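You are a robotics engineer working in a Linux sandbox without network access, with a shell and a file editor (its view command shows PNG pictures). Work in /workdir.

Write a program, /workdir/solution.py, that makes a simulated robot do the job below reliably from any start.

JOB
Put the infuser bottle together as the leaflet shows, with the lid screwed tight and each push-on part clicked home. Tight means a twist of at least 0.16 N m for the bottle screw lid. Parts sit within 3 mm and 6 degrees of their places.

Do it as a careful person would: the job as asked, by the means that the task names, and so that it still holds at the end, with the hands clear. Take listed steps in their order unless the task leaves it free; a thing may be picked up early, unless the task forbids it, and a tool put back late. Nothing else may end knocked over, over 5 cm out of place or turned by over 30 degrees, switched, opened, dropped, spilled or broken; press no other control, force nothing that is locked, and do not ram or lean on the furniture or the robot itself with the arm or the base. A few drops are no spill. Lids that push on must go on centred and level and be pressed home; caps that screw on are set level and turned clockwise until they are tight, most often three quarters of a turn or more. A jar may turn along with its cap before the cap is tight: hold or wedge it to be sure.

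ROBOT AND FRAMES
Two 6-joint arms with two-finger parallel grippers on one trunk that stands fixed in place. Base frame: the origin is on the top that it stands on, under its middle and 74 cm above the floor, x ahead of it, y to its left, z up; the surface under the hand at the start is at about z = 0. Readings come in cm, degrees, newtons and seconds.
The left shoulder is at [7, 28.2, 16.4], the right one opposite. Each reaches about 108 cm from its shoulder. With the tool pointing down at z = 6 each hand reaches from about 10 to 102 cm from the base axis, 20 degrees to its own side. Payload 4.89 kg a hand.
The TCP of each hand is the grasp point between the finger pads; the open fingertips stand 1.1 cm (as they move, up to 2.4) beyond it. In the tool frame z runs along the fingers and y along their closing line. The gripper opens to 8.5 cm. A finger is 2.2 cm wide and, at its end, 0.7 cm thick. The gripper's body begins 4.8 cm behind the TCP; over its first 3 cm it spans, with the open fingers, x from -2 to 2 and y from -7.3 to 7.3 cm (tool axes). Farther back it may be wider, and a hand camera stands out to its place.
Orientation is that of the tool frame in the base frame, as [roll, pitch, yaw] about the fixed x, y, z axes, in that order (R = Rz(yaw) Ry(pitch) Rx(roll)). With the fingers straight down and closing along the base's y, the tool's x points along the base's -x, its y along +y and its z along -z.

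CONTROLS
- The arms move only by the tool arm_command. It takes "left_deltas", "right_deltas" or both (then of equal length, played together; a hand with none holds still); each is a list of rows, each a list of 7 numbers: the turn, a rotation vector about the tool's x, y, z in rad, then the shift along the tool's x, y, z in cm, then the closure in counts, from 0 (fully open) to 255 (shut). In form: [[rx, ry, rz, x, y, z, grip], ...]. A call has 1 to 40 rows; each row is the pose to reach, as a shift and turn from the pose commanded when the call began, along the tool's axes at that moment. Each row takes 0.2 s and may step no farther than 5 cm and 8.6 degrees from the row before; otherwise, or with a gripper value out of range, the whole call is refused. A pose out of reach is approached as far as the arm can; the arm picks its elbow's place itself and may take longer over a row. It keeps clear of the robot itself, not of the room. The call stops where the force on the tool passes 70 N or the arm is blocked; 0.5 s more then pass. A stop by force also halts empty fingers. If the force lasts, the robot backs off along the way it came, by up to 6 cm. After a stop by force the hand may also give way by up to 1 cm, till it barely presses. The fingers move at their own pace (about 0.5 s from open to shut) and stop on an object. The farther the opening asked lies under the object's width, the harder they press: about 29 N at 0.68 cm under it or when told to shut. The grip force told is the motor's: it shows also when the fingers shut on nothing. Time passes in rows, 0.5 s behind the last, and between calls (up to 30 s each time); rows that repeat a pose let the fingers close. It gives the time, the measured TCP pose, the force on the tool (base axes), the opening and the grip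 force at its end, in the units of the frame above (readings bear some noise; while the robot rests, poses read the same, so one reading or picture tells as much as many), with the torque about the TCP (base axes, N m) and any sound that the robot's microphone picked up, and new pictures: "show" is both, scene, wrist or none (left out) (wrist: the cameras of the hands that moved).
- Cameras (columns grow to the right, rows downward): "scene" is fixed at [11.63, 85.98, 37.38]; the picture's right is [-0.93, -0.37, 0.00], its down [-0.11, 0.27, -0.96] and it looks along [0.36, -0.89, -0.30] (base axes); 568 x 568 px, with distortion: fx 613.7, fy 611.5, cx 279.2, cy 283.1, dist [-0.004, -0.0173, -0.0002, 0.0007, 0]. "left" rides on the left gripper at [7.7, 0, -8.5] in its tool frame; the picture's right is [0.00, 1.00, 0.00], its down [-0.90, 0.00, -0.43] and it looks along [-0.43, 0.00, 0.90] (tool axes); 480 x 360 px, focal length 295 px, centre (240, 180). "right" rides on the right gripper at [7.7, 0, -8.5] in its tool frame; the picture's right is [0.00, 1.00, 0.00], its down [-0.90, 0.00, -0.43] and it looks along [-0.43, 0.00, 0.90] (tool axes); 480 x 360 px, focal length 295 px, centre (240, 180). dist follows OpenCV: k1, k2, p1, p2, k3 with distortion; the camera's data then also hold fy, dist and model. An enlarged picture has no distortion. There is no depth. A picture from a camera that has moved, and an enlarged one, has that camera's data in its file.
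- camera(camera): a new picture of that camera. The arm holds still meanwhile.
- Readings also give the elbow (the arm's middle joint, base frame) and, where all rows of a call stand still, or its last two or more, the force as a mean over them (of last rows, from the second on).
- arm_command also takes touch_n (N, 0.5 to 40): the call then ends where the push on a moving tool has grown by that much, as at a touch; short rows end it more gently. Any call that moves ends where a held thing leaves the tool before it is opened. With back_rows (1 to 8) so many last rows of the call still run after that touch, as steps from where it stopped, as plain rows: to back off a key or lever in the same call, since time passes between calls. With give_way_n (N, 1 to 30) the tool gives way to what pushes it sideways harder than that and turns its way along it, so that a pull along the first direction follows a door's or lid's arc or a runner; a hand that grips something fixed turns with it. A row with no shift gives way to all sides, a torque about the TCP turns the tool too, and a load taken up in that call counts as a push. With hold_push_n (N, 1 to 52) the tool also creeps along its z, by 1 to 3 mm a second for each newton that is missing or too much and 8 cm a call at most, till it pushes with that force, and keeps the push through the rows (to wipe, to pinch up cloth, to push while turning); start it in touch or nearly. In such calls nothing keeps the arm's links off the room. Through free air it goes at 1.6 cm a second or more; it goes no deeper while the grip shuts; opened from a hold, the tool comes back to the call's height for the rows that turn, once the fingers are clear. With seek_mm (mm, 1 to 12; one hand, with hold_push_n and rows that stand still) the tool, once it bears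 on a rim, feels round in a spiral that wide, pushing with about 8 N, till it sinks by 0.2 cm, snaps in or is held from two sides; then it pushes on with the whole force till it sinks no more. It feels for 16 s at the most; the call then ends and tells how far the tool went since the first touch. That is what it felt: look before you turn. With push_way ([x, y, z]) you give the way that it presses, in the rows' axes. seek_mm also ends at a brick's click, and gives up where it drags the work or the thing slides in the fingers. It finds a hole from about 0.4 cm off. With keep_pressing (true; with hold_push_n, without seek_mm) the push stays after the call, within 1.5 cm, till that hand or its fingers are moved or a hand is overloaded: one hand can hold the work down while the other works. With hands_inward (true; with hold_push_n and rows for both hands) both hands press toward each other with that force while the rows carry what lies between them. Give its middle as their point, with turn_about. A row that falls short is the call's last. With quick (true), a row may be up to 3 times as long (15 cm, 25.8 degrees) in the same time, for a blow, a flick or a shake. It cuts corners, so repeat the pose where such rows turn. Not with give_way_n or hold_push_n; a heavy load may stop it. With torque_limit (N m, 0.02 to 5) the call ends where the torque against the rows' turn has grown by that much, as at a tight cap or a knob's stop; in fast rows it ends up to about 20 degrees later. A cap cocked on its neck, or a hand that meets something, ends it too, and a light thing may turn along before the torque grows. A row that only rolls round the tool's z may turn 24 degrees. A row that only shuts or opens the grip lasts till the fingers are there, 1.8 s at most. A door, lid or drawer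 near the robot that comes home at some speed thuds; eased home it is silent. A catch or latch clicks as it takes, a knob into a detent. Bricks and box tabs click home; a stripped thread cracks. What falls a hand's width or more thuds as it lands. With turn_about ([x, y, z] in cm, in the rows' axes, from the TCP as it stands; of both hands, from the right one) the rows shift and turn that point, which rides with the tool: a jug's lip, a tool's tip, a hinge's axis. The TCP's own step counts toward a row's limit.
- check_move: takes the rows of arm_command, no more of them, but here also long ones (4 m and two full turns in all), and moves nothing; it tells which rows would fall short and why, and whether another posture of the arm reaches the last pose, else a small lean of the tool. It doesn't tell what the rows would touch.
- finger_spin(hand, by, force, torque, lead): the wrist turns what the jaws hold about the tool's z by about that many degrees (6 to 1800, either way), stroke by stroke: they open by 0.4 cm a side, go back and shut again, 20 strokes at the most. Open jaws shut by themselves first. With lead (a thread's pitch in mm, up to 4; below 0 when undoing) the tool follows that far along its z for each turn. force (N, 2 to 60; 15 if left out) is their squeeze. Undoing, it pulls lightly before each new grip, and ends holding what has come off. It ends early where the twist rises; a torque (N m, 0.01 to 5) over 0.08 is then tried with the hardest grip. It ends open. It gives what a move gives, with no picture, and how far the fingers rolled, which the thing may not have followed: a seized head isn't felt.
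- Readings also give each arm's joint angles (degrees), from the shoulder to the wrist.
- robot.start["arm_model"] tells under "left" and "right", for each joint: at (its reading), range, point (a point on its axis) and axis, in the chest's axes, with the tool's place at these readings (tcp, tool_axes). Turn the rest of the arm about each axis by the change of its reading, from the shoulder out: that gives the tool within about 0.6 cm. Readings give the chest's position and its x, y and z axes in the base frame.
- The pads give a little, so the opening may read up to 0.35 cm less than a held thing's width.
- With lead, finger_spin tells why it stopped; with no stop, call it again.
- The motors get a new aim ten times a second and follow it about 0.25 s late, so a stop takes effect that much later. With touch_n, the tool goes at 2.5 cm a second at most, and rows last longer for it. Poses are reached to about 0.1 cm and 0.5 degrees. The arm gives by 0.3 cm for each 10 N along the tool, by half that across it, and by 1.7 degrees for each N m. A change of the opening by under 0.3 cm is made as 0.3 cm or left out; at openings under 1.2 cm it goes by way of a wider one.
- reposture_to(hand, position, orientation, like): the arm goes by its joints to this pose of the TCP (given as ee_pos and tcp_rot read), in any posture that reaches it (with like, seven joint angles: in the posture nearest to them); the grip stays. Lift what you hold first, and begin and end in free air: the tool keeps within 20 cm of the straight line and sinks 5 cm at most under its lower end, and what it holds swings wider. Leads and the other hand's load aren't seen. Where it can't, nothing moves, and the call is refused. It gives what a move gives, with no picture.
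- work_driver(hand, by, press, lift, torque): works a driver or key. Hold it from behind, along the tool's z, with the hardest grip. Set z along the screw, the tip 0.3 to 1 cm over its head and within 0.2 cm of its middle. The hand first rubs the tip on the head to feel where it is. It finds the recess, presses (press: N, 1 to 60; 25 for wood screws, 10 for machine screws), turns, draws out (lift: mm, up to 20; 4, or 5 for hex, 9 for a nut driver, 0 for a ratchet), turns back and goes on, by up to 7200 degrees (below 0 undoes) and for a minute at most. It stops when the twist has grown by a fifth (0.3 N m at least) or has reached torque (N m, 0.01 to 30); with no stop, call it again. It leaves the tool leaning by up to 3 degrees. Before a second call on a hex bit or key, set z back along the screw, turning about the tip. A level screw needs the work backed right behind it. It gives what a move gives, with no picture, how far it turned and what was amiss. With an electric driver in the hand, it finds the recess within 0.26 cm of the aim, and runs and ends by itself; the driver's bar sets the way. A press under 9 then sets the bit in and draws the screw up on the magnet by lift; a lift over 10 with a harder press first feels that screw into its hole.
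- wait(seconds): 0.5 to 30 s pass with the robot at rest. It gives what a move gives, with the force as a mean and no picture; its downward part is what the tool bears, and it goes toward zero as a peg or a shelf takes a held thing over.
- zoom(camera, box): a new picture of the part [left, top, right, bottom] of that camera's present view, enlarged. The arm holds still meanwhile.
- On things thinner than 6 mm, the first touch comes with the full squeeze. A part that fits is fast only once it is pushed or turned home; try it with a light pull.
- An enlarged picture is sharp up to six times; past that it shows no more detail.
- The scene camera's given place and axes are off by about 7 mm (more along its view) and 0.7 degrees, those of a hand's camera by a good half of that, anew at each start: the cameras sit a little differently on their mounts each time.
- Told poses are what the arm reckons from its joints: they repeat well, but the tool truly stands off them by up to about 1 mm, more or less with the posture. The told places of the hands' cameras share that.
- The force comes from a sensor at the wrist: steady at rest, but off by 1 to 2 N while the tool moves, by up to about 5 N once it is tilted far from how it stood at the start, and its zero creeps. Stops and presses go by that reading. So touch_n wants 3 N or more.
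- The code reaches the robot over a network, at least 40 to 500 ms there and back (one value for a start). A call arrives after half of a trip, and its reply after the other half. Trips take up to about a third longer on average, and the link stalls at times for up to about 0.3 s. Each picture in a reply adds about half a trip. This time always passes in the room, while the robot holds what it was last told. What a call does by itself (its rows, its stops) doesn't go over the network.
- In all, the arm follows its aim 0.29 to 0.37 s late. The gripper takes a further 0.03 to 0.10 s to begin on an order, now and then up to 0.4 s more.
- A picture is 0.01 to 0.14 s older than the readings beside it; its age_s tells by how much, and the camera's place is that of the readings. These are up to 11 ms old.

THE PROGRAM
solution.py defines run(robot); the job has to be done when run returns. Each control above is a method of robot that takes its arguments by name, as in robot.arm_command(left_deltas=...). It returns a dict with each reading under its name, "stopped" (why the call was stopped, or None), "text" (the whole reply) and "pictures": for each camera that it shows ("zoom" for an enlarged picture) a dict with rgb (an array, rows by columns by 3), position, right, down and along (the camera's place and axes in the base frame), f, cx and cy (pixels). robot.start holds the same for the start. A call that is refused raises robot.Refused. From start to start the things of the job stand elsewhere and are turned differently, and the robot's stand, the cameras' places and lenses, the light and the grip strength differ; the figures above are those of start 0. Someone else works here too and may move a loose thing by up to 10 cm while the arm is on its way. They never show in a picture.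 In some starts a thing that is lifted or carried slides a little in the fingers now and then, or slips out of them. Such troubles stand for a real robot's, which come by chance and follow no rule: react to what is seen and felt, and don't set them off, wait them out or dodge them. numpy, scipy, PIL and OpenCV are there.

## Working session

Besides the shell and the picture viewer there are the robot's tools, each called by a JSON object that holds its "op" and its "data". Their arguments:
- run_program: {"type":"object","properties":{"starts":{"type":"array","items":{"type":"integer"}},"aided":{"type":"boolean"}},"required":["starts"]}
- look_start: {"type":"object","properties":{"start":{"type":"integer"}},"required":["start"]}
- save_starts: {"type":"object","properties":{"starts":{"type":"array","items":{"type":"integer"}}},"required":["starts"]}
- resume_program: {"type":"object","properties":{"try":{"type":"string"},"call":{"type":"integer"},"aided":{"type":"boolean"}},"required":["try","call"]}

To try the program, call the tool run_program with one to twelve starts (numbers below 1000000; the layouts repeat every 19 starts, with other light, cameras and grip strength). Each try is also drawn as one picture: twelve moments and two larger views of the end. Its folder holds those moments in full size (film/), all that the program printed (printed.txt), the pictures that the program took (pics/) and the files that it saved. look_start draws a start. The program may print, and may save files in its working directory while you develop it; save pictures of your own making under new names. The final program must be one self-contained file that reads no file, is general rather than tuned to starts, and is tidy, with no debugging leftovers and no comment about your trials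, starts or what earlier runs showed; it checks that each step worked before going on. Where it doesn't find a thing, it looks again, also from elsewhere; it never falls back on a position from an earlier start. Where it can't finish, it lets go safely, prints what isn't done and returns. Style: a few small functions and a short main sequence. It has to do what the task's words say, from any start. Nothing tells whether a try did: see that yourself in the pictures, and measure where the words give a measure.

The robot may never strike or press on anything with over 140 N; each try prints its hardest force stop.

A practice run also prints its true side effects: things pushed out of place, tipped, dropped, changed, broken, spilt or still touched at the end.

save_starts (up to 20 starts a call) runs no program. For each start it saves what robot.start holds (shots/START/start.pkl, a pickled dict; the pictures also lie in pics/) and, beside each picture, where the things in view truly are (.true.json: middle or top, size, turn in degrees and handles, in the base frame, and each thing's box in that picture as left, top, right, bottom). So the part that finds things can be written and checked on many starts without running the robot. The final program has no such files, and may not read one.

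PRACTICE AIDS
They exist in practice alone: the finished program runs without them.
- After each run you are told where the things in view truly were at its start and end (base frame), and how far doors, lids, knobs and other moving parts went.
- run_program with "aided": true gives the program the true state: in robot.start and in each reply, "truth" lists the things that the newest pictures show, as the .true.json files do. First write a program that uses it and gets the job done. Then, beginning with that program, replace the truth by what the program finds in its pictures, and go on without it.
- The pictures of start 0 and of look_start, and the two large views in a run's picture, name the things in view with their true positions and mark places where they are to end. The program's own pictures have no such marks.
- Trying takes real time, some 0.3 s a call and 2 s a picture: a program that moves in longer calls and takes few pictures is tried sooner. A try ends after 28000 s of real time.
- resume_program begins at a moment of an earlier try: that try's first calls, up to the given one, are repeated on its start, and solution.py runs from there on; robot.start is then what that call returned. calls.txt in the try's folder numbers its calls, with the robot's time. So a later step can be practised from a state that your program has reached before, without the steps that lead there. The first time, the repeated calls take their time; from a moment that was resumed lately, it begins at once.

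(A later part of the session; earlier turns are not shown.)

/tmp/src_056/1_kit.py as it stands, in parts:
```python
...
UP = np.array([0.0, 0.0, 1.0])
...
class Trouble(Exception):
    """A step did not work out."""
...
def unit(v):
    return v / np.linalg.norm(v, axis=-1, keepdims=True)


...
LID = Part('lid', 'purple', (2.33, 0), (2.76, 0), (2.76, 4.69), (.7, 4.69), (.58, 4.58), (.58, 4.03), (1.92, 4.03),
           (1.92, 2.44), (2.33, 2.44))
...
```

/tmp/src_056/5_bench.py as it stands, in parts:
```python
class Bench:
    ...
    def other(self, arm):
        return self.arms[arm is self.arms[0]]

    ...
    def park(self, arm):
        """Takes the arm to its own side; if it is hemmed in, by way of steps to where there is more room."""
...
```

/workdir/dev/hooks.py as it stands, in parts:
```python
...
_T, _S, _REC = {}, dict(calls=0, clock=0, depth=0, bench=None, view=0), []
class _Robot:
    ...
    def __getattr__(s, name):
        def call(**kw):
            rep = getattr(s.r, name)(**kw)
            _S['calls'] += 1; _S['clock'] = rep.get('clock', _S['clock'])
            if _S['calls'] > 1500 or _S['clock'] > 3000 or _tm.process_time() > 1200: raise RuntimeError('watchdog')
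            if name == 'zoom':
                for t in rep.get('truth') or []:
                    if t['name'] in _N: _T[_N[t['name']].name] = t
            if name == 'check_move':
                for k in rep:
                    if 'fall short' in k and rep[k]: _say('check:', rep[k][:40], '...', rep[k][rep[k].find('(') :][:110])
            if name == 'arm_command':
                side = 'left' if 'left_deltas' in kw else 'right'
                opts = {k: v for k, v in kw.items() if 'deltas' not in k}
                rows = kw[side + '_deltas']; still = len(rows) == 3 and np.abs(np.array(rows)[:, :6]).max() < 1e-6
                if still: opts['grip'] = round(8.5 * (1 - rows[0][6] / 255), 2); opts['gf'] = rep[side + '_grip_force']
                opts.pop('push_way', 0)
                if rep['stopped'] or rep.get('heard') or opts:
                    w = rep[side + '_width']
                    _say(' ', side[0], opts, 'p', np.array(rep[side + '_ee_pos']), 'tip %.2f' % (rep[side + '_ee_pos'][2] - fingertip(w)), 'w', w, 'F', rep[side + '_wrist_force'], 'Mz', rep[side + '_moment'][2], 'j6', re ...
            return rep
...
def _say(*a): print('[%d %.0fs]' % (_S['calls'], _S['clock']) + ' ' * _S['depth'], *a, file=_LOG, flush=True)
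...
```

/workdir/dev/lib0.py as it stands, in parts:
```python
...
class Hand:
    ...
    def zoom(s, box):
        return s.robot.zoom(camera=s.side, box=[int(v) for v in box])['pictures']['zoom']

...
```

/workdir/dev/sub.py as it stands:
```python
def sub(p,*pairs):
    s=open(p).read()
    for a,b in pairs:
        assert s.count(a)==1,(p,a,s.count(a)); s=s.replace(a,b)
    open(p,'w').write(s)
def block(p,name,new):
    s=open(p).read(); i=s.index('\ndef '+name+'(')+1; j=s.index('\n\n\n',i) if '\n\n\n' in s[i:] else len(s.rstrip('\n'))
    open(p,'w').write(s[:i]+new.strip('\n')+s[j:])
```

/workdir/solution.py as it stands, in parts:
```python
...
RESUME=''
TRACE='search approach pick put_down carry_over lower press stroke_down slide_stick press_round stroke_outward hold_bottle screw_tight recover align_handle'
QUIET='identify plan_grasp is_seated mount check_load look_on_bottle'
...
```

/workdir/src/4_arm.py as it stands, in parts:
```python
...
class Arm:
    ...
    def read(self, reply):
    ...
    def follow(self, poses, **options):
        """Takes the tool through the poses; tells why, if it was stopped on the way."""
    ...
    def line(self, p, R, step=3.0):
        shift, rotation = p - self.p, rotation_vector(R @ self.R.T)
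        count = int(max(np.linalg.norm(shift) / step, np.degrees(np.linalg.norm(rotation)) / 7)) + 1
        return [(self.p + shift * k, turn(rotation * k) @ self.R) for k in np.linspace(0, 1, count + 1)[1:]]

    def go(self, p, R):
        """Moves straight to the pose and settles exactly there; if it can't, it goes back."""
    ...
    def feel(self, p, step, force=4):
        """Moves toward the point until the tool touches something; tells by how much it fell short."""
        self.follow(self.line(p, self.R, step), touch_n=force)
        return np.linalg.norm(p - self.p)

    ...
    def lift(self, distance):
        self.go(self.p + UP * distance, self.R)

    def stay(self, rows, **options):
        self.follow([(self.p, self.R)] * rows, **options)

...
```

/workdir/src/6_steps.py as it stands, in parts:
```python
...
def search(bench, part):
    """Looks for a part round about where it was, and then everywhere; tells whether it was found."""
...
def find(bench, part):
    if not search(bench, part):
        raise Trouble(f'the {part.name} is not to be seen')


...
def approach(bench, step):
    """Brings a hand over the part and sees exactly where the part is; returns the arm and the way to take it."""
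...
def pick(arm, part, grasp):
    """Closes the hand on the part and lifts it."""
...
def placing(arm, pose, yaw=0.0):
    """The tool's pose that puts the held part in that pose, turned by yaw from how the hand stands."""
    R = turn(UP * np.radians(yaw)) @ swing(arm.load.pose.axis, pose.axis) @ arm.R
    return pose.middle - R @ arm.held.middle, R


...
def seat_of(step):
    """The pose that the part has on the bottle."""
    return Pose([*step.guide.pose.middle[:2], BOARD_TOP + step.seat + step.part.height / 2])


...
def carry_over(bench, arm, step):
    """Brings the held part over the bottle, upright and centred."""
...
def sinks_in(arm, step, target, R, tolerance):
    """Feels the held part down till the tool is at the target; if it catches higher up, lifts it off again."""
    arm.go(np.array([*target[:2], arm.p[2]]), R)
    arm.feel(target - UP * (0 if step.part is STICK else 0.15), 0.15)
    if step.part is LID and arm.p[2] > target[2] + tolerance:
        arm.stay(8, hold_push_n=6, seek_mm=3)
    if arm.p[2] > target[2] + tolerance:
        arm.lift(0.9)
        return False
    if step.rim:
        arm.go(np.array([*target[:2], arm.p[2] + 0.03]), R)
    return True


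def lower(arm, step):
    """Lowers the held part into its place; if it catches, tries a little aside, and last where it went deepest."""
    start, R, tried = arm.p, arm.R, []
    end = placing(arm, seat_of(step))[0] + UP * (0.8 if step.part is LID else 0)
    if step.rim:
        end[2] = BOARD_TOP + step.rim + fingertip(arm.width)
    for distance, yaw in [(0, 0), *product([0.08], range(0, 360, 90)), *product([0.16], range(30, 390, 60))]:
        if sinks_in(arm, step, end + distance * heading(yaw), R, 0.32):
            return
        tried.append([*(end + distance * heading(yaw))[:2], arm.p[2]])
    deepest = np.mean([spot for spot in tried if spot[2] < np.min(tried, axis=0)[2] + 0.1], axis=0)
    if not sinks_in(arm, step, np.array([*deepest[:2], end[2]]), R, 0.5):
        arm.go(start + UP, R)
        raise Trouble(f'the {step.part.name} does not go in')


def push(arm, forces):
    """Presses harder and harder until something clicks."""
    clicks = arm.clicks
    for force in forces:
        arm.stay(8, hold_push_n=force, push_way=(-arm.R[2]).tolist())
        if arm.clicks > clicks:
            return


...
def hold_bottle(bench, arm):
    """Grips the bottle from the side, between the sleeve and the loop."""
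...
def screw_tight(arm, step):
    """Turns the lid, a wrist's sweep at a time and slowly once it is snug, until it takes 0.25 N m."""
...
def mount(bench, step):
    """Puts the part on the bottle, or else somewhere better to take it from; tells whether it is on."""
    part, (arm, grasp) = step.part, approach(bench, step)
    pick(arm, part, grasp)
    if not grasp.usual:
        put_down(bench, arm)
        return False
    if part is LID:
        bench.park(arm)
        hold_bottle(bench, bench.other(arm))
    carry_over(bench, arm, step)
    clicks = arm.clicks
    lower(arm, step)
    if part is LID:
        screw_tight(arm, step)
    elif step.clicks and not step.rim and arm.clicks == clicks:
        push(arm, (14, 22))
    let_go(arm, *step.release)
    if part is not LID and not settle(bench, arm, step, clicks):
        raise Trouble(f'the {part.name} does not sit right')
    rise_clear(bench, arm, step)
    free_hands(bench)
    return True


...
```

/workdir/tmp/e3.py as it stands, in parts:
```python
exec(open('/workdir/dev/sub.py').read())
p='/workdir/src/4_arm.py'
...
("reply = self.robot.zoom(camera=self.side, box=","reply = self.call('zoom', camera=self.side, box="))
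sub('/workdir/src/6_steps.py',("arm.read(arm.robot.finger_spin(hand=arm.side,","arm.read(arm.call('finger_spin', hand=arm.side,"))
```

```bash
cd /workdir && cat > tmp/t8.py <<'EOF'
import glob,re,numpy as np
for d in sorted(glob.glob('runs/039_*')+glob.glob('runs/045_*')+glob.glob('runs/054_*')+glob.glob('runs/056_*'),key=lambda s:int(s.split('start')[-1])):
    L=open(d+'/log.txt').read()
    if '> lower lid' not in L: continue
    pre=L[:L.rindex('> lower lid')]; post=L[L.rindex('> lower lid'):]
    P=lambda l: np.array(re.search(r'p \[([^\]]*)\]',l).group(1).split(),float)
    low=post[:post.find('> screw_tight')].splitlines()[1:]
    low=[l for l in low if ' p [' in l]
    scr=[l for l in post[post.find('> screw_tight'):post.find('= mount lid')].splitlines() if 'hold_push' in l]
    loc=[l for l in pre.splitlines() if 'fit locate_bottle strainer' in l][-1]
    sc=float(re.search(r'score (\S+)',loc).group(1))
    st=np.array(re.findall(r'\[([^\]]*)\]',loc)[-1].split(),float)
    hold=[l for l in pre.splitlines() if "'grip': 4.0," in l][-1]
    end=np.mean([P(l) for l in scr[2:]],axis=0)
    print(d[5:],post[12:17].strip(),'first tip %s'%re.search(r'tip (\S+)',low[0]).group(1),'seeks',sum('seek' in l for l in low),'n',len(low),'score',sc,'first-strainer',(P(low[0])-st)[:2].round(2),'screw-first',(end-P(low[0]))[:2].round(2),'hold-strainer',(P(hold)-st)[:2].round(2))
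EOF
python tmp/t8.py
```

```text
039_start57 right first tip 17.94 seeks 0 n 1 score 0.38 first-strainer [-0.07 -0.01] screw-first [-0.09  0.06] hold-strainer [-0.15  0.17]
039_start58 right first tip 17.97 seeks 0 n 1 score 0.48 first-strainer [ 0.02 -0.02] screw-first [-0.01  0.04] hold-strainer [0.03 0.1 ]
039_start59 left first tip 17.93 seeks 0 n 1 score 0.47 first-strainer [-0.07 -0.02] screw-first [ 0.03 -0.06] hold-strainer [ 0.09 -0.26]
039_start60 right first tip 17.96 seeks 0 n 1 score 0.5 first-strainer [0.   0.08] screw-first [0.03 0.03] hold-strainer [-0.02  0.07]
039_start62 right first tip 18.43 seeks 1 n 2 score 0.47 first-strainer [-0.07  0.01] screw-first [-0.22  0.2 ] hold-strainer [-0.17  0.06]
039_start63 right first tip 19.34 seeks 1 n 2 score 0.43 first-strainer [0.  0.1] screw-first [ 0.   -0.09] hold-strainer [-0.11  0.09]
039_start64 right first tip 18.39 seeks 1 n 2 score 0.35 first-strainer [-0.02 -0.07] screw-first [-0.2   0.25] hold-strainer [-0.14 -0.16]
039_start65 right first tip 17.95 seeks 0 n 1 score 0.36 first-strainer [-0.03  0.01] screw-first [0.01 0.1 ] hold-strainer [-0.05  0.18]
039_start66 left first tip 17.98 seeks 0 n 1 score 0.42 first-strainer [ 0.01 -0.06] screw-first [0.06 0.01] hold-strainer [ 0.18 -0.15]
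039_start67 left first tip 19.46 seeks 1 n 2 score 0.43 first-strainer [0.04 0.08] screw-first [-0.12 -0.24] hold-strainer [-0.08 -0.06]
039_start68 left first tip 17.97 seeks 0 n 1 score 0.41 first-strainer [ 0.01 -0.03] screw-first [ 0.02 -0.02] hold-strainer [-0.03  0.  ]
045_start84 right first tip 19.39 seeks 1 n 2 score 0.41 first-strainer [0.04 0.01] screw-first [-0.    0.11] hold-strainer [-0.16 -0.06]
045_start85 left first tip 19.38 seeks 1 n 2 score 0.34 first-strainer [ 0.02 -0.07] screw-first [0.13 0.12] hold-strainer [ 0.13 -0.09]
045_start86 left first tip 17.94 seeks 0 n 1 score 0.41 first-strainer [-0.04 -0.01] screw-first [ 0.02 -0.02] hold-strainer [-0.15 -0.04]
045_start87 left first tip 18.37 seeks 1 n 2 score 0.49 first-strainer [-0.01  0.09] screw-first [ 0.45 -0.17] hold-strainer [0.22 0.04]
045_start88 left first tip 17.93 seeks 0 n 1 score 0.34 first-strainer [0.02 0.02] screw-first [ 0.02 -0.01] hold-strainer [0.07 0.04]
045_start89 right first tip 17.97 seeks 0 n 1 score 0.5 first-strainer [-0.04 -0.05] screw-first [-0.03  0.07] hold-strainer [-0.19 -0.12]
045_start90 right first tip 19.37 seeks 1 n 2 score 0.44 first-strainer [0.01 0.08] screw-first [ 0.08 -0.01] hold-strainer [-0.02 -0.04]
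045_start91 right first tip 17.98 seeks 0 n 1 score 0.3 first-strainer [-0.06  0.03] screw-first [0.09 0.03] hold-strainer [ 0.02 -0.07]
045_start92 right first tip 19.43 seeks 1 n 2 score 0.41 first-strainer [0.11 0.07] screw-first [-0.13  0.01] hold-strainer [-0.11 -0.03]
045_start93 left first tip 17.99 seeks 0 n 1 score 0.4 first-strainer [-0.08 -0.03] screw-first [0.1  0.02] hold-strainer [-0.01  0.  ]
045_start94 right first tip 17.96 seeks 0 n 1 score 0.43 first-strainer [-0.12  0.  ] screw-first [0.07 0.06] hold-strainer [-0.15 -0.04]
045_start95 right first tip 17.94 seeks 0 n 1 score 0.35 first-strainer [-0.01  0.05] screw-first [0.01 0.04] hold-strainer [-0.16 -0.07]
054_start108 right first tip 17.93 seeks 0 n 1 score 0.41 first-strainer [-0.06  0.06] screw-first [-0.03  0.01] hold-strainer [-0.18 -0.14]
054_start109 right first tip 17.90 seeks 0 n 1 score 0.45 first-strainer [0.01 0.  ] screw-first [0.03 0.06] hold-strainer [ 0.03 -0.05]
054_start110 right first tip 17.91 seeks 0 n 1 score 0.49 first-strainer [ 0.01 -0.02] screw-first [-0.03  0.01] hold-strainer [-0.13 -0.14]
054_start111 right first tip 17.96 seeks 0 n 1 score 0.41 first-strainer [ 0.03 -0.03] screw-first [-0.01  0.05] hold-strainer [-0.25 -0.19]
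054_start112 left first tip 17.93 seeks 0 n 1 score 0.44 first-strainer [0.04 0.09] screw-first [ 0.05 -0.04] hold-strainer [0.1  0.17]
054_start113 right first tip 17.91 seeks 0 n 1 score 0.42 first-strainer [-0.02 -0.04] screw-first [0.05 0.07] hold-strainer [-0.21 -0.17]
054_start114 right first tip 17.86 seeks 0 n 1 score 0.48 first-strainer [ 0.03 -0.03] screw-first [0.05 0.03] hold-strainer [-0.06 -0.05]
054_start115 right first tip 19.36 seeks 1 n 2 score 0.45 first-strainer [-0.01  0.02] screw-first [ 0.27 -0.14] hold-strainer [ 0.03 -0.04]
054_start116 left first tip 17.99 seeks 0 n 1 score 0.42 first-strainer [-0.02  0.  ] screw-first [0.03 0.05] hold-strainer [ 0.27 -0.06]
054_start117 right first tip 17.98 seeks 0 n 1 score 0.31 first-strainer [0.06 0.06] screw-first [-0.05  0.  ] hold-strainer [-0.06  0.01]
054_start118 right first tip 17.89 seeks 0 n 1 score 0.48 first-strainer [-0.03 -0.09] screw-first [0.03 0.04] hold-strainer [-0.2  -0.26]
054_start119 right first tip 17.96 seeks 0 n 1 score 0.45 first-strainer [-0.04 -0.01] screw-first [0.03 0.04] hold-strainer [-0.17  0.06]
056_start120 right first tip 17.92 seeks 0 n 1 score 0.44 first-strainer [0.05 0.  ] screw-first [0.01 0.07] hold-strainer [ 0.02 -0.01]
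056_start121 right first tip 19.45 seeks 1 n 2 score 0.52 first-strainer [-0.04  0.13] screw-first [ 0.22 -0.18] hold-strainer [ 0.04 -0.19]
056_start122 right first tip 18.42 seeks 1 n 2 score 0.45 first-strainer [-0.01  0.01] screw-first [ 0.12 -0.15] hold-strainer [-0.05 -0.09]
056_start123 left first tip 19.31 seeks 1 n 2 score 0.43 first-strainer [ 0.07 -0.02] screw-first [0.09 0.02] hold-strainer [ 0.2  -0.04]
056_start124 left first tip 19.28 seeks 1 n 2 score 0.41 first-strainer [ 0.03 -0.06] screw-first [-0.18  0.32] hold-strainer [-0.03  0.12]
056_start125 left first tip 17.94 seeks 0 n 1 score 0.45 first-strainer [0.04 0.08] screw-first [ 0.05 -0.01] hold-strainer [ 0.21 -0.02]
056_start126 left first tip 17.93 seeks 0 n 1 score 0.39 first-strainer [0.05 0.01] screw-first [0.03 0.1 ] hold-strainer [0.04 0.  ]
056_start127 right first tip 18.53 seeks 1 n 2 score 0.5 first-strainer [-0.01  0.06] screw-first [ 0.09 -0.28] hold-strainer [-0.27 -0.12]
056_start128 right first tip 18.00 seeks 0 n 1 score 0.46 first-strainer [-0.01  0.03] screw-first [0.02 0.05] hold-strainer [-0.13  0.04]
056_start129 right first tip 19.28 seeks 1 n 2 score 0.39 first-strainer [ 0.03 -0.01] screw-first [-0.04  0.03] hold-strainer [-0.16 -0.18]
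056_start130 right first tip 18.37 seeks 1 n 2 score 0.44 first-strainer [-0.03 -0.07] screw-first [ 0.02 -0.04] hold-strainer [-0.16 -0.12]
056_start131 left first tip 17.95 seeks 0 n 1 score 0.38 first-strainer [-0.07  0.11] screw-first [ 0.06 -0.1 ] hold-strainer [-0.05  0.13]
```

```bash
cd /workdir && cat > tmp/e4.py <<'EOF'
exec(open('/workdir/dev/sub.py').read())
p='/workdir/src/6_steps.py'
sub(p,("""    if step.part is LID and arm.p[2] > target[2] + tolerance:
        arm.stay(8, hold_push_n=6, seek_mm=3)
""",""),
("""    end = placing(arm, seat_of(step))[0] + UP * (0.8 if step.part is LID else 0)
""","""    end = placing(arm, seat_of(step))[0]
"""),
("""def push(arm, forces):
""","""def ease_on(arm, step):
    \"\"\"Feels the lid down over the seal ring and the neck onto the thread, shifting it toward where its rim catches.\"\"\"
    start, R, thread = arm.p, arm.R, placing(arm, seat_of(step))[0][2] + 0.8
    aim = start[:2]
    for _ in range(12):
        free = arm.moment
        arm.feel(np.array([*aim, thread - 0.15]), 0.15)
        if arm.p[2] > thread + 0.32:
            arm.stay(6, hold_push_n=6)
        if arm.p[2] <= thread + 0.32:
            return
        aim = arm.p[:2] + 0.1 * unit(np.cross(UP, arm.moment - free) + 1e-9)[:2]
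        arm.lift(0.5)
        arm.go(np.array([*aim, arm.p[2]]), R)
    arm.go(np.array([*aim, start[2] + 1]), R)
    raise Trouble('the lid does not go on')


def push(arm, forces):
"""),
("""    lower(arm, step)
    if part is LID:
        screw_tight(arm, step)
    elif step.clicks and not step.rim and arm.clicks == clicks:
        push(arm, (14, 22))
""","""    if part is LID:
        ease_on(arm, step)
        screw_tight(arm, step)
    else:
        lower(arm, step)
    if step.clicks and not step.rim and arm.clicks == clicks:
        push(arm, (14, 22))
"""))
EOF
python tmp/e4.py; sed -i 's/carry_over lower press/carry_over lower ease_on press/' dev/trace.txt
sed -i "s/'Mz', rep\[side + '_moment'\]\[2\],/'Mz', rep[side + '_moment'][2], *(['M', rep[side + '_moment'][:2]] if _S.get('M') else []),/" dev/hooks.py
cat > tmp/x_lid.py <<'EOF'

def _truth(bench, tag):
    r = bench.arms[0].robot.r
    out = {}
    for rep in (r.zoom(camera='left', box=[0, 0, 480, 360]), r.zoom(camera='right', box=[0, 0, 480, 360])):
        for t in rep.get('truth') or []: out[t['name']] = t
    _say('TRUTH', tag, *['%s %s y%s t%s' % (n[:8], out[n]['centre'], out[n].get('yaw'), out[n].get('tilt')) for n in ('ice stick', 'infuser basket', 'bottle body', 'seal ring', 'bottle screw lid') if n in out])
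def complete(bench, step):
    assert step.part is LID
    _S['M'] = 1
    arm, grasp = approach(bench, step)
    pick(arm, LID, grasp); bench.park(arm); hold_bottle(bench, bench.other(arm)); carry_over(bench, arm, step)
    top, R = arm.p, arm.R
    _truth(bench, 'before')
    ease_on(arm, step); _truth(bench, 'after plain')
    for shove, aim in (([0, 0], [.2, 0]), ([-.28, 0], [-.17, 0]), ([0, 0], [0, -.22]), ([0, .28], [0, .17]), ([.2, -.2], [.3, -.15]), ([0, 0], [-.2, .2])):
        c = arm.p.copy()
        _say('=== shove', shove, 'aim', aim, 'centre', c)
        arm.go(c + UP * 0.85, R)
        if any(shove): arm.follow(arm.line(arm.p + [*shove, 0], R, 0.03)); arm.follow(arm.line(arm.p - np.array([*shove, 0]) * 0.35, R, 0.03))
        arm.go(np.array([*arm.p[:2], top[2]]), R)
        arm.go(np.array([*(c[:2] + aim), top[2]]), R)
        _truth(bench, 'shoved')
        ease_on(arm, step); _truth(bench, 'after')
    screw_tight(arm, step); _truth(bench, 'screwed')
    raise RuntimeError('done')
EOF
python dev/build.py runs/056_start127 555 tmp/x_lid.py
```

```text
1785 lines
```

{"op": "resume_program", "data": {"try": "056_start127", "call": 555, "aided": true}}

```text
start 127: the program ran to its end; ended at 1327 s after 224 calls; force stops 0; side effects: bt flask is still touched; bt lid is still touched; picture: runs/057_start127/film.png
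truly, at the start (base frame, cm): grip sleeve middle [27.8, 2.5, 3.4], turned 88.0 degrees; infuser basket middle [40.0, 29.3, 5.8], turned -73.0 degrees; ice stick middle [37.2, -13.7, 4.8], turned -24.0 degrees; seal ring middle [24.0, -18.0, 2.0], turned -90.0 degrees; bottle body middle [43.6, -12.6, 3.5], turned 124.0 degrees; ice stick stopper middle [43.2, -30.5, 1.9], turned 124.0 degrees; strainer middle [32.5, -18.0, 2.6], turned -90.0 degrees; bottle screw lid middle [43.7, -22.9, 3.3], turned -32.0 degrees; drinking spout middle [15.7, -31.5, 1.4], turned -82.0 degrees; spout cap middle [37.4, -21.8, 2.1], turned -90.0 degrees; purple stock tumbler middle [63.0, -52.5, 4.5], turned 90.0 degrees; red stock tumbler middle [62.5, -61.0, 4.5], turned 90.0 degrees; bottle leaflet middle [59.8, -6.0, 13.3], turned -90.0 degrees; bottle work board middle [32.5, -6.0, 1.1], turned -90.0 degrees
truly, at the end (base frame, cm): grip sleeve middle [28.8, -6.0, 5.8], turned 98.0 degrees; carry loop middle [28.7, -7.4, 14.4], turned -93.0 degrees; infuser basket middle [28.8, -6.0, 12.7], turned -121.0 degrees; ice stick middle [28.8, -5.7, 12.1], turned -9.0 degrees; bottle body middle [28.7, -6.0, 8.8], turned 149.0 degrees; strainer middle [28.8, -6.0, 17.9], turned -79.0 degrees; bottle screw lid middle [28.7, -6.0, 17.2], turned 169.0 degrees; drinking spout middle [15.7, -31.5, 1.4], turned -82.0 degrees; spout cap middle [37.4, -21.8, 2.1], turned -90.0 degrees; bottle boot middle [28.7, -5.9, 2.1], turned -91.0 degrees; bottle work board middle [32.5, -6.0, 1.1], turned -90.0 degrees; bottle leaflet middle [59.8, -6.0, 13.3], turned -90.0 degrees
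EXC RuntimeError('done')
```

```bash
cd /workdir; grep -v "check:\|'grip': 8.5\|cand\|fit approach\|fit check" runs/057_start127/log.txt | awk '/> hold_bottle/{f=1} f' | sed "s/stopped in row.*//; s/infuser //; s/bottle b/body/; s/bottle s/lid/; s/ w 5.[0-9]*//; s/ j6 .*//" | cut -c1-210 | head -120
```

```text
[576 957s] > hold_bottle left
[579 968s]    l {'touch_n': 4} p [28.51 -6.04 10.35] tip 9.23 w 8.53 F [2.8, -1.1, -1.9] Mz -0.39 M [-0.25, 0.16]
[580 970s]    l {'grip': 6.5, 'gf': 0.2} p [28.51 -6.04 10.35] tip 8.55 w 6.51 F [3.0, -1.0, -2.2] Mz -0.39 M [-0.29, 0.2]
[581 972s]    l {'grip': 5.8, 'gf': 0.1} p [28.51 -6.04 10.35] tip 8.39 F [2.9, -1.0, -2.5] Mz -0.39 M [-0.31, 0.22]
[582 974s]    l {'grip': 5.3, 'gf': 0.1} p [28.51 -6.04 10.35] tip 8.29 F [3.2, -1.0, -2.3] Mz -0.42 M [-0.3, 0.21]
[583 975s]    l {'grip': 4.0, 'gf': 40.6} p [28.52 -6.03 10.35] tip 8.25 F [3.3, -0.8, -1.7] Mz -0.38 M [-0.29, 0.21]
[583 975s] > carry_over lid right
[592 989s]  fit locate_lidtrainer [2, 3, 4] score 0.51 moved [ 0.01  0.04 -0.01] [28.77 -5.91 17.84] tilt 0.0 err [-0.03 -0.01 -0.06] true tilt 0
[592 989s]  fit locate_lidtrainer [2, 3, 4] score 0.51 moved [ 0.01  0.04 -0.01] [28.77 -5.91 17.84] tilt 0.0 err [-0.03 -0.01 -0.06] true tilt 0
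[592 989s]  fit locate_lidtrainer [2, 3, 4] score 0.51 moved [-0.  0. -0.] [28.77 -5.91 17.84] tilt 0.0 err [-0.03 -0.01 -0.06] true tilt 0
[593 989s]  = check_load lid [28.76 -5.89 23.26] tilt 0.1 err [-0.04  0.11 -0.14] true tilt 0 -> 
[596 996s] TRUTH before ice stic [28.8, -5.8, 12.1] y-5.0 t0  [28.8, -5.9, 12.7] y-118.0 t0 body [28.7, -6.0, 8.8] y150.0 t0 seal rin [28.8, -5.9, 16.9] y-73.0 t0 lid [28.8, -6.0, 22.2] y163.0 t1
[596 996s] > ease_on lid right
[597 1004s]    r {'touch_n': 4} p [28.85 -5.95 19.96] tip 17.93 F [-1.0, 1.1, 1.1] Mz 0.01 M [-0.25, -0.08]
[597 1004s] TRUTH after plain ice stic [28.8, -5.8, 12.1] y-5.0 t0  [28.8, -5.9, 12.7] y-118.0 t0 body [28.7, -6.0, 8.8] y150.0 t0 seal rin [28.8, -5.9, 16.9] y-73.0 t0 lid [28.8, -6.0, 18.0] y163.0 t0
[597 1004s] === shove [0, 0] aim [0.2, 0] centre [28.85 -5.95 19.96]
[606 1018s] TRUTH shoved ice stic [28.8, -5.8, 12.1] y-6.0 t0  [28.8, -6.0, 12.7] y-119.0 t0 body [28.7, -6.0, 8.8] y150.0 t0 seal rin [28.7, -5.9, 16.9] y-73.0 t0 lid [29.0, -6.0, 22.1] y163.0 t0
[606 1018s] > ease_on lid right
[607 1024s]    r {'touch_n': 4} p [29.06 -5.98 21.47] tip 19.44 F [-0.2, 0.9, 1.3] Mz 0.01 M [-0.13, -0.05]
[608 1026s]    r {'hold_push_n': 6} p [29.06 -5.96 21.45] tip 19.42 F [-1.0, 0.6, 6.0] Mz 0.03 M [-0.11, 0.11]
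[613 1035s]    r {'touch_n': 4} p [28.9  -5.9  20.43] tip 18.40 F [-0.7, 0.4, 0.1] Mz 0.02 M [-0.24, -0.04]
[614 1038s]    r {'hold_push_n': 6} p [28.9  -5.88 19.96] tip 17.93 F [-1.8, -0.8, 5.5] Mz 0.02 M [-0.32, 0.04]
[614 1038s] TRUTH after ice stic [28.8, -5.8, 12.1] y-6.0 t0  [28.8, -5.9, 12.7] y-119.0 t0 body [28.7, -5.9, 8.8] y150.0 t0 seal rin [28.8, -5.9, 16.9] y-74.0 t0 lid [28.8, -5.9, 18.0] y162.0 t0
[614 1038s] === shove [-0.28, 0] aim [-0.17, 0] centre [28.9  -5.88 19.96]
[622 1052s] TRUTH shoved ice stic [28.6, -5.8, 12.1] y-7.0 t0  [28.6, -5.9, 12.7] y-120.0 t0 body [28.7, -6.0, 8.8] y150.0 t0 seal rin [28.6, -5.9, 16.9] y-75.0 t0 lid [28.6, -5.9, 22.2] y162.0 t0
[622 1052s] > ease_on lid right
[623 1059s]    r {'touch_n': 4} p [28.7  -5.84 21.3 ] tip 19.27 F [-0.6, 1.4, 0.1] Mz 0.0 M [-0.21, -0.09]
[624 1061s]    r {'hold_push_n': 6} p [28.74 -5.84 20.48] tip 18.45 F [1.3, -0.1, 3.1] Mz 0.02 M [-0.26, -0.1]
[631 1072s]    r {'touch_n': 4} p [28.83 -5.96 19.98] tip 17.95 F [-0.1, 1.0, 0.7] Mz 0.02 M [-0.21, 0.03]
[631 1072s] TRUTH after ice stic [28.7, -5.8, 12.1] y-7.0 t0  [28.7, -5.9, 12.7] y-120.0 t0 body [28.7, -6.0, 8.8] y150.0 t0 seal rin [28.8, -5.9, 16.9] y-75.0 t0 lid [28.7, -6.0, 18.0] y162.0 t0
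[631 1072s] === shove [0, 0] aim [0, -0.22] centre [28.83 -5.96 19.98]
[640 1087s] TRUTH shoved ice stic [28.7, -5.8, 12.1] y-7.0 t0  [28.7, -5.9, 12.7] y-120.0 t0 body [28.7, -6.0, 8.8] y150.0 t0 seal rin [28.7, -6.0, 16.9] y-76.0 t0 lid [28.7, -6.2, 22.2] y162.0 t1
[640 1087s] > ease_on lid right
[641 1093s]    r {'touch_n': 4} p [28.82 -6.13 21.33] tip 19.30 F [-0.3, 1.3, 0.9] Mz 0.02 M [-0.2, -0.03]
[642 1095s]    r {'hold_push_n': 6} p [28.83 -6.12 20.58] tip 18.55 F [-0.5, 1.2, 1.0] Mz 0.04 M [-0.18, -0.11]
[645 1101s]    r {'touch_n': 4} p [28.88 -6.01 19.99] tip 17.96 F [-1.5, 1.5, 0.9] Mz 0.02 M [-0.25, -0.11]
[645 1101s] TRUTH after ice stic [28.7, -5.9, 12.1] y-7.0 t0  [28.7, -6.1, 12.7] y-120.0 t0 body [28.7, -6.0, 8.8] y150.0 t0 seal rin [28.8, -6.1, 16.9] y-75.0 t0 lid [28.8, -6.0, 18.0] y162.0 t0
[645 1101s] === shove [0, 0.28] aim [0, 0.17] centre [28.88 -6.01 19.99]
[655 1119s] TRUTH shoved ice stic [28.7, -5.6, 12.1] y-8.0 t0  [28.7, -5.9, 12.7] y-120.0 t0 body [28.7, -6.0, 8.8] y150.0 t0 seal rin [28.7, -5.9, 16.9] y-75.0 t0 lid [28.8, -5.8, 22.2] y162.0 t0
[655 1119s] > ease_on lid right
[656 1126s]    r {'touch_n': 4} p [28.89 -5.89 20.52] tip 18.49 F [-0.6, 0.8, 0.5] Mz 0.01 M [-0.18, -0.08]
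[657 1129s]    r {'hold_push_n': 6} p [28.88 -5.9  20.05] tip 18.02 F [-0.6, -0.5, 1.0] Mz 0.02 M [-0.3, -0.03]
[657 1129s] TRUTH after ice stic [28.7, -5.6, 12.1] y-8.0 t0  [28.8, -5.9, 12.7] y-120.0 t0 body [28.7, -6.0, 8.8] y150.0 t0 seal rin [28.8, -5.9, 16.9] y-75.0 t0 lid [28.8, -5.9, 18.1] y162.0 t0
[657 1129s] === shove [0.2, -0.2] aim [0.3, -0.15] centre [28.88 -5.9  20.05]
[668 1148s] TRUTH shoved ice stic [28.8, -5.7, 12.1] y-8.0 t0  [28.8, -6.0, 12.7] y-120.0 t0 body [28.7, -6.0, 8.8] y150.0 t0 seal rin [28.9, -6.0, 16.9] y-75.0 t0 lid [29.0, -6.1, 22.1] y162.0 t1
[668 1148s] > ease_on lid right
[669 1154s]    r {'touch_n': 4} p [29.22 -6.11 21.43] tip 19.40 F [-0.5, 1.4, 1.3] Mz 0.02 M [-0.26, -0.06]
[670 1156s]    r {'hold_push_n': 6} p [29.2  -6.06 21.42] tip 19.39 F [-0.8, 1.3, 5.5] Mz 0.03 M [-0.19, 0.08]
[676 1166s]    r {'touch_n': 4} p [29.07 -6.04 21.35] tip 19.32 F [-0.9, 0.7, 1.3] Mz 0.02 M [-0.11, -0.04]
[677 1168s]    r {'hold_push_n': 6} p [29.11 -6.03 21.09] tip 19.06 F [-1.3, 1.1, 0.4] Mz 0.02 M [-0.19, -0.08]
[681 1174s]    r {'touch_n': 4} p [29.18 -6.08 21.36] tip 19.33 F [-0.4, 1.0, 0.7] Mz 0.02 M [-0.19, 0.0]
[682 1176s]    r {'hold_push_n': 6} p [29.21 -6.06 21.32] tip 19.29 F [-1.8, 0.9, 5.7] Mz 0.04 M [-0.22, 0.15]
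[687 1185s]    r {'touch_n': 4} p [29.04 -6.05 20.55] tip 18.52 F [-2.0, 1.8, 0.3] Mz 0.0 M [-0.19, 0.05]
[688 1187s]    r {'hold_push_n': 6} p [29.   -6.03 20.45] tip 18.42 F [-2.9, 1.3, 4.8] Mz 0.01 M [-0.18, 0.18]
[695 1199s]    r {'touch_n': 4} p [28.9  -6.02 19.97] tip 17.94 F [-1.4, 0.9, 1.0] Mz 0.0 M [-0.31, -0.07]
[695 1199s] TRUTH after ice stic [28.8, -5.7, 12.1] y-8.0 t0  [28.8, -6.0, 12.7] y-120.0 t0 body [28.7, -6.0, 8.8] y150.0 t0 seal rin [28.8, -6.1, 16.9] y-75.0 t0 lid [28.8, -6.0, 18.0] y162.0 t1
[695 1199s] === shove [0, 0] aim [-0.2, 0.2] centre [28.9  -6.02 19.97]
[698 1204s] TRUTH shoved ice stic [28.8, -5.7, 12.1] y-8.0 t0  [28.8, -6.0, 12.7] y-120.0 t0 body [28.7, -6.0, 8.8] y150.0 t0 seal rin [28.8, -6.0, 16.9] y-75.0 t0 lid [28.6, -5.9, 22.1] y162.0 t0
[698 1204s] > ease_on lid right
[699 1211s]    r {'touch_n': 4} p [28.73 -5.81 21.48] tip 19.45 F [-0.2, 1.3, 0.5] Mz 0.0 M [-0.23, -0.05]
[700 1213s]    r {'hold_push_n': 6} p [28.74 -5.8  21.45] tip 19.42 F [-0.7, 1.3, 5.5] Mz -0.01 M [-0.39, -0.04]
[707 1224s]    r {'touch_n': 4} p [28.7  -5.9  21.48] tip 19.45 F [-0.4, 1.0, 1.5] Mz 0.01 M [-0.2, -0.01]
[708 1226s]    r {'hold_push_n': 6} p [28.72 -5.89 21.45] tip 19.42 F [-0.8, 0.7, 5.6] Mz 0.0 M [-0.29, -0.02]
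[714 1235s]    r {'touch_n': 4} p [28.65 -5.96 21.48] tip 19.45 F [-1.0, 0.8, 1.1] Mz 0.01 M [-0.24, -0.12]
[715 1237s]    r {'hold_push_n': 6} p [28.67 -5.95 21.45] tip 19.42 F [-1.8, 0.5, 5.4] Mz -0.01 M [-0.32, -0.18]
[722 1248s]    r {'touch_n': 4} p [28.73 -6.01 21.48] tip 19.45 F [-0.8, 1.0, 1.8] Mz 0.0 M [-0.2, -0.09]
[723 1250s]    r {'hold_push_n': 6} p [28.75 -6.   21.45] tip 19.42 F [-1.1, 0.4, 5.1] Mz 0.0 M [-0.25, -0.12]
[728 1258s]    r {'touch_n': 4} p [28.87 -5.96 21.33] tip 19.30 F [-0.6, 1.0, 0.4] Mz 0.02 M [-0.2, -0.07]
[729 1261s]    r {'hold_push_n': 6} p [28.88 -5.95 20.18] tip 18.15 F [-0.6, 0.7, 0.3] Mz 0.01 M [-0.2, -0.04]
[729 1261s] TRUTH after ice stic [28.8, -5.7, 12.1] y-8.0 t0  [28.8, -6.0, 12.7] y-121.0 t0 body [28.7, -6.0, 8.8] y149.0 t0 seal rin [28.8, -6.0, 16.9] y-76.0 t0 lid [28.8, -6.0, 18.2] y162.0 t0
[729 1261s] > screw_tight lid right
[730 1264s]    r {'hold_push_n': 6} p [28.89 -5.98 19.96] tip 17.93 F [-1.7, 0.7, 5.6] Mz 0.02 M [-0.4, 0.03]
[731 1268s]    r {'hold_push_n': 6, 'torque_limit': 0.15} p [28.68 -6.01 19.83] tip 17.80 F [0.6, -0.8, 5.9] Mz 0.05 M [-0.19, 0.06]
[732 1272s]    r {'hold_push_n': 6, 'torque_limit': 0.15} p [28.74 -5.82 19.68] tip 17.65 F [-0.7, -1.4, 6.1] Mz 0.03 M [-0.11, -0.08]
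[733 1275s]    r {'hold_push_n': 6, 'torque_limit': 0.15} p [28.86 -5.84 19.6 ] tip 17.57 F [-1.1, -0.9, 5.8] Mz 0.05 M [-0.25, -0.11]
[734 1278s]    r {'grip': 6.6, 'gf': 0.1} p [28.85 -5.85 19.6 ] tip 17.83 w 6.6 F [-0.9, 1.2, 0.2] Mz 0.01 M [-0.2, -0.14]
[737 1290s]    r {'grip': 4.57, 'gf': 34.5} p [28.92 -5.93 19.67] tip 17.65 F [-0.9, 1.6, 1.3] Mz 0.0 M [-0.26, -0.13]
[738 1292s]    r {'hold_push_n': 6} p [28.93 -5.92 19.66] tip 17.64 F [-1.1, 1.1, 5.6] Mz 0.0 M [-0.29, -0.05]
[739 1296s]    r {'hold_push_n': 6, 'torque_limit': 0.15} p [28.64 -6.03 19.52] tip 17.50 F [2.8, -1.4, 4.7] Mz 0.04 M [-0.28, -0.07]
[740 1300s]    r {'hold_push_n': 6, 'torque_limit': 0.15} p [28.67 -5.74 19.38] tip 17.36 F [-0.7, -2.3, 6.8] Mz 0.04 M [-0.31, -0.18]
[741 1304s]    r {'hold_push_n': 6, 'torque_limit': 0.15} p [28.92 -5.91 19.26] tip 17.24 F [-1.4, 0.3, 6.6] Mz 0.01 M [-0.47, -0.29]
[742 1306s]    r {'grip': 6.6, 'gf': 0.2} p [28.9  -5.91 19.27] tip 17.52 w 6.67 F [-0.6, 1.7, 0.2] Mz 0.01 M [-0.28, -0.1]
[745 1318s]    r {'grip': 4.57, 'gf': 37.8} p [28.92 -5.96 19.29] tip 17.28 F [-0.6, 1.9, 1.4] Mz 0.01 M [-0.27, -0.07]
[746 1320s]    r {'hold_push_n': 6} p [28.94 -5.94 19.28] tip 17.27 F [-1.4, 0.9, 8.3] Mz 0.01 M [-0.3, 0.01]
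[747 1322s]    r {'hold_push_n': 6, 'torque_limit': 0.15} p [28.87 -6.06 19.25] tip 17.24 F [-0.4, 1.3, 1.0] Mz -0.19 M [-0.22, -0.04]
[748 1324s]    r {'hold_push_n': 6} p [28.89 -6.03 19.24] tip 17.23 F [-1.6, 0.3, 5.8] Mz 0.23 M [-0.26, -0.04]
[749 1326s]    r {'hold_push_n': 6} p [28.88 -6.04 19.24] tip 17.23 F [-1.2, 0.9, 5.9] Mz 0.3 M [-0.32, -0.02]
[749 1326s] TRUTH screwed ice stic [28.8, -5.7, 12.1] y-9.0 t0  [28.8, -6.0, 12.7] y-121.0 t0 body [28.7, -6.0, 8.8] y149.0 t0 seal rin [28.8, -6.0, 16.9] y-76.0 t0 lid [28.7, -6.0, 17.2] y169.0 t0
[749 1326s] Traceback (most recent call last):
  File "solution.py", line 1751, in run
    try: _run0(r)
         ~~~~~^^^
  File "solution.py", line 1620, in run
    complete(bench, step)
    ~~~~~~~~^^^^^^^^^^^^^
  File "solution.py", line 1785, in complete
    raise RuntimeError('done')
RuntimeError: done

[749 1326s] END cpu 4
```

```bash
cd /workdir && cat > tmp/e5.py <<'EOF'
exec(open('/workdir/dev/sub.py').read())
p='/workdir/src/6_steps.py'
block(p,'ease_on','''
def ease_on(arm, step):
    """Feels the lid down over the seal ring and the neck onto the thread, shifting it toward where its rim catches."""
    arm.stay(3)
    start, R, free, thread = arm.p, arm.R, arm.moment, placing(arm, seat_of(step))[0][2] + 0.8
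    aim = start[:2]
    for _ in range(14):
        arm.feel(np.array([*aim, thread - 0.15]), 0.15)
        caught = arm.p[2]
        if caught < thread + 0.32:
            return
        arm.stay(6, hold_push_n=6)
        if arm.p[2] > caught - 0.15:
            aim = arm.p[:2] + 0.1 * unit(np.cross(UP, arm.moment - free) + 1e-9)[:2]
            arm.lift(0.5)
            arm.go(np.array([*aim, arm.p[2]]), R)
    arm.go(np.array([*aim, start[2] + 1]), R)
    raise Trouble('the lid does not go on')
''')
EOF
python tmp/e5.py; python dev/build.py final && python dev/lint.py; awk 'length>120' solution.py; grep -n "#" solution.py; sed -n '/^def sinks_in/,/^def push/p;/^def mount/,/^def free_hands/p' solution.py; cp -r src /tmp/src_058
```

```text
1626 lines
unused globals set()
unused attrs set()
1626 lines
179:# ---------------------------------------------------------------- seeing
449:                score *= 1.3  # the hollow adds faint edges, which lower the share that is found
522:# ---------------------------------------------------------------- moving
834:# ---------------------------------------------------------------- finding
940:# ---------------------------------------------------------------- handling
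1196:# ---------------------------------------------------------------- assembling
def sinks_in(arm, step, target, R, tolerance):
    """Feels the held part down till the tool is at the target; if it catches higher up, lifts it off again."""
    arm.go(np.array([*target[:2], arm.p[2]]), R)
    arm.feel(target - UP * (0 if step.part is STICK else 0.15), 0.15)
    if arm.p[2] > target[2] + tolerance:
        arm.lift(0.9)
        return False
    if step.rim:
        arm.go(np.array([*target[:2], arm.p[2] + 0.03]), R)
    return True


def lower(arm, step):
    """Lowers the held part into its place; if it catches, tries a little aside, and last where it went deepest."""
    start, R, tried = arm.p, arm.R, []
    end = placing(arm, seat_of(step))[0]
    if step.rim:
        end[2] = BOARD_TOP + step.rim + fingertip(arm.width)
    for distance, yaw in [(0, 0), *product([0.08], range(0, 360, 90)), *product([0.16], range(30, 390, 60))]:
        if sinks_in(arm, step, end + distance * heading(yaw), R, 0.32):
            return
        tried.append([*(end + distance * heading(yaw))[:2], arm.p[2]])
    deepest = np.mean([spot for spot in tried if spot[2] < np.min(tried, axis=0)[2] + 0.1], axis=0)
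    if not sinks_in(arm, step, np.array([*deepest[:2], end[2]]), R, 0.5):
        arm.go(start + UP, R)
        raise Trouble(f'the {step.part.name} does not go in')


def ease_on(arm, step):
    """Feels the lid down over the seal ring and the neck onto the thread, shifting it toward where its rim catches."""
    arm.stay(3)
    start, R, free, thread = arm.p, arm.R, arm.moment, placing(arm, seat_of(step))[0][2] + 0.8
    aim = start[:2]
    for _ in range(14):
        arm.feel(np.array([*aim, thread - 0.15]), 0.15)
        caught = arm.p[2]
        if caught < thread + 0.32:
            return
        arm.stay(6, hold_push_n=6)
        if arm.p[2] > caught - 0.15:
            aim = arm.p[:2] + 0.1 * unit(np.cross(UP, arm.moment - free) + 1e-9)[:2]
            arm.lift(0.5)
            arm.go(np.array([*aim, arm.p[2]]), R)
    arm.go(np.array([*aim, start[2] + 1]), R)
    raise Trouble('the lid does not go on')


def push(arm, forces):
def mount(bench, step):
    """Puts the part on the bottle, or else somewhere better to take it from; tells whether it is on."""
    part, (arm, grasp) = step.part, approach(bench, step)
    pick(arm, part, grasp)
    if not grasp.usual:
        put_down(bench, arm)
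        return False
    if part is LID:
        bench.park(arm)
        hold_bottle(bench, bench.other(arm))
    carry_over(bench, arm, step)
    clicks = arm.clicks
    if part is LID:
        ease_on(arm, step)
        screw_tight(arm, step)
    else:
        lower(arm, step)
    if step.clicks and not step.rim and arm.clicks == clicks:
        push(arm, (14, 22))
    let_go(arm, *step.release)
    if part is not LID and not settle(bench, arm, step, clicks):
        raise Trouble(f'the {part.name} does not sit right')
    rise_clear(bench, arm, step)
    free_hands(bench)
    return True


def free_hands(bench):
```

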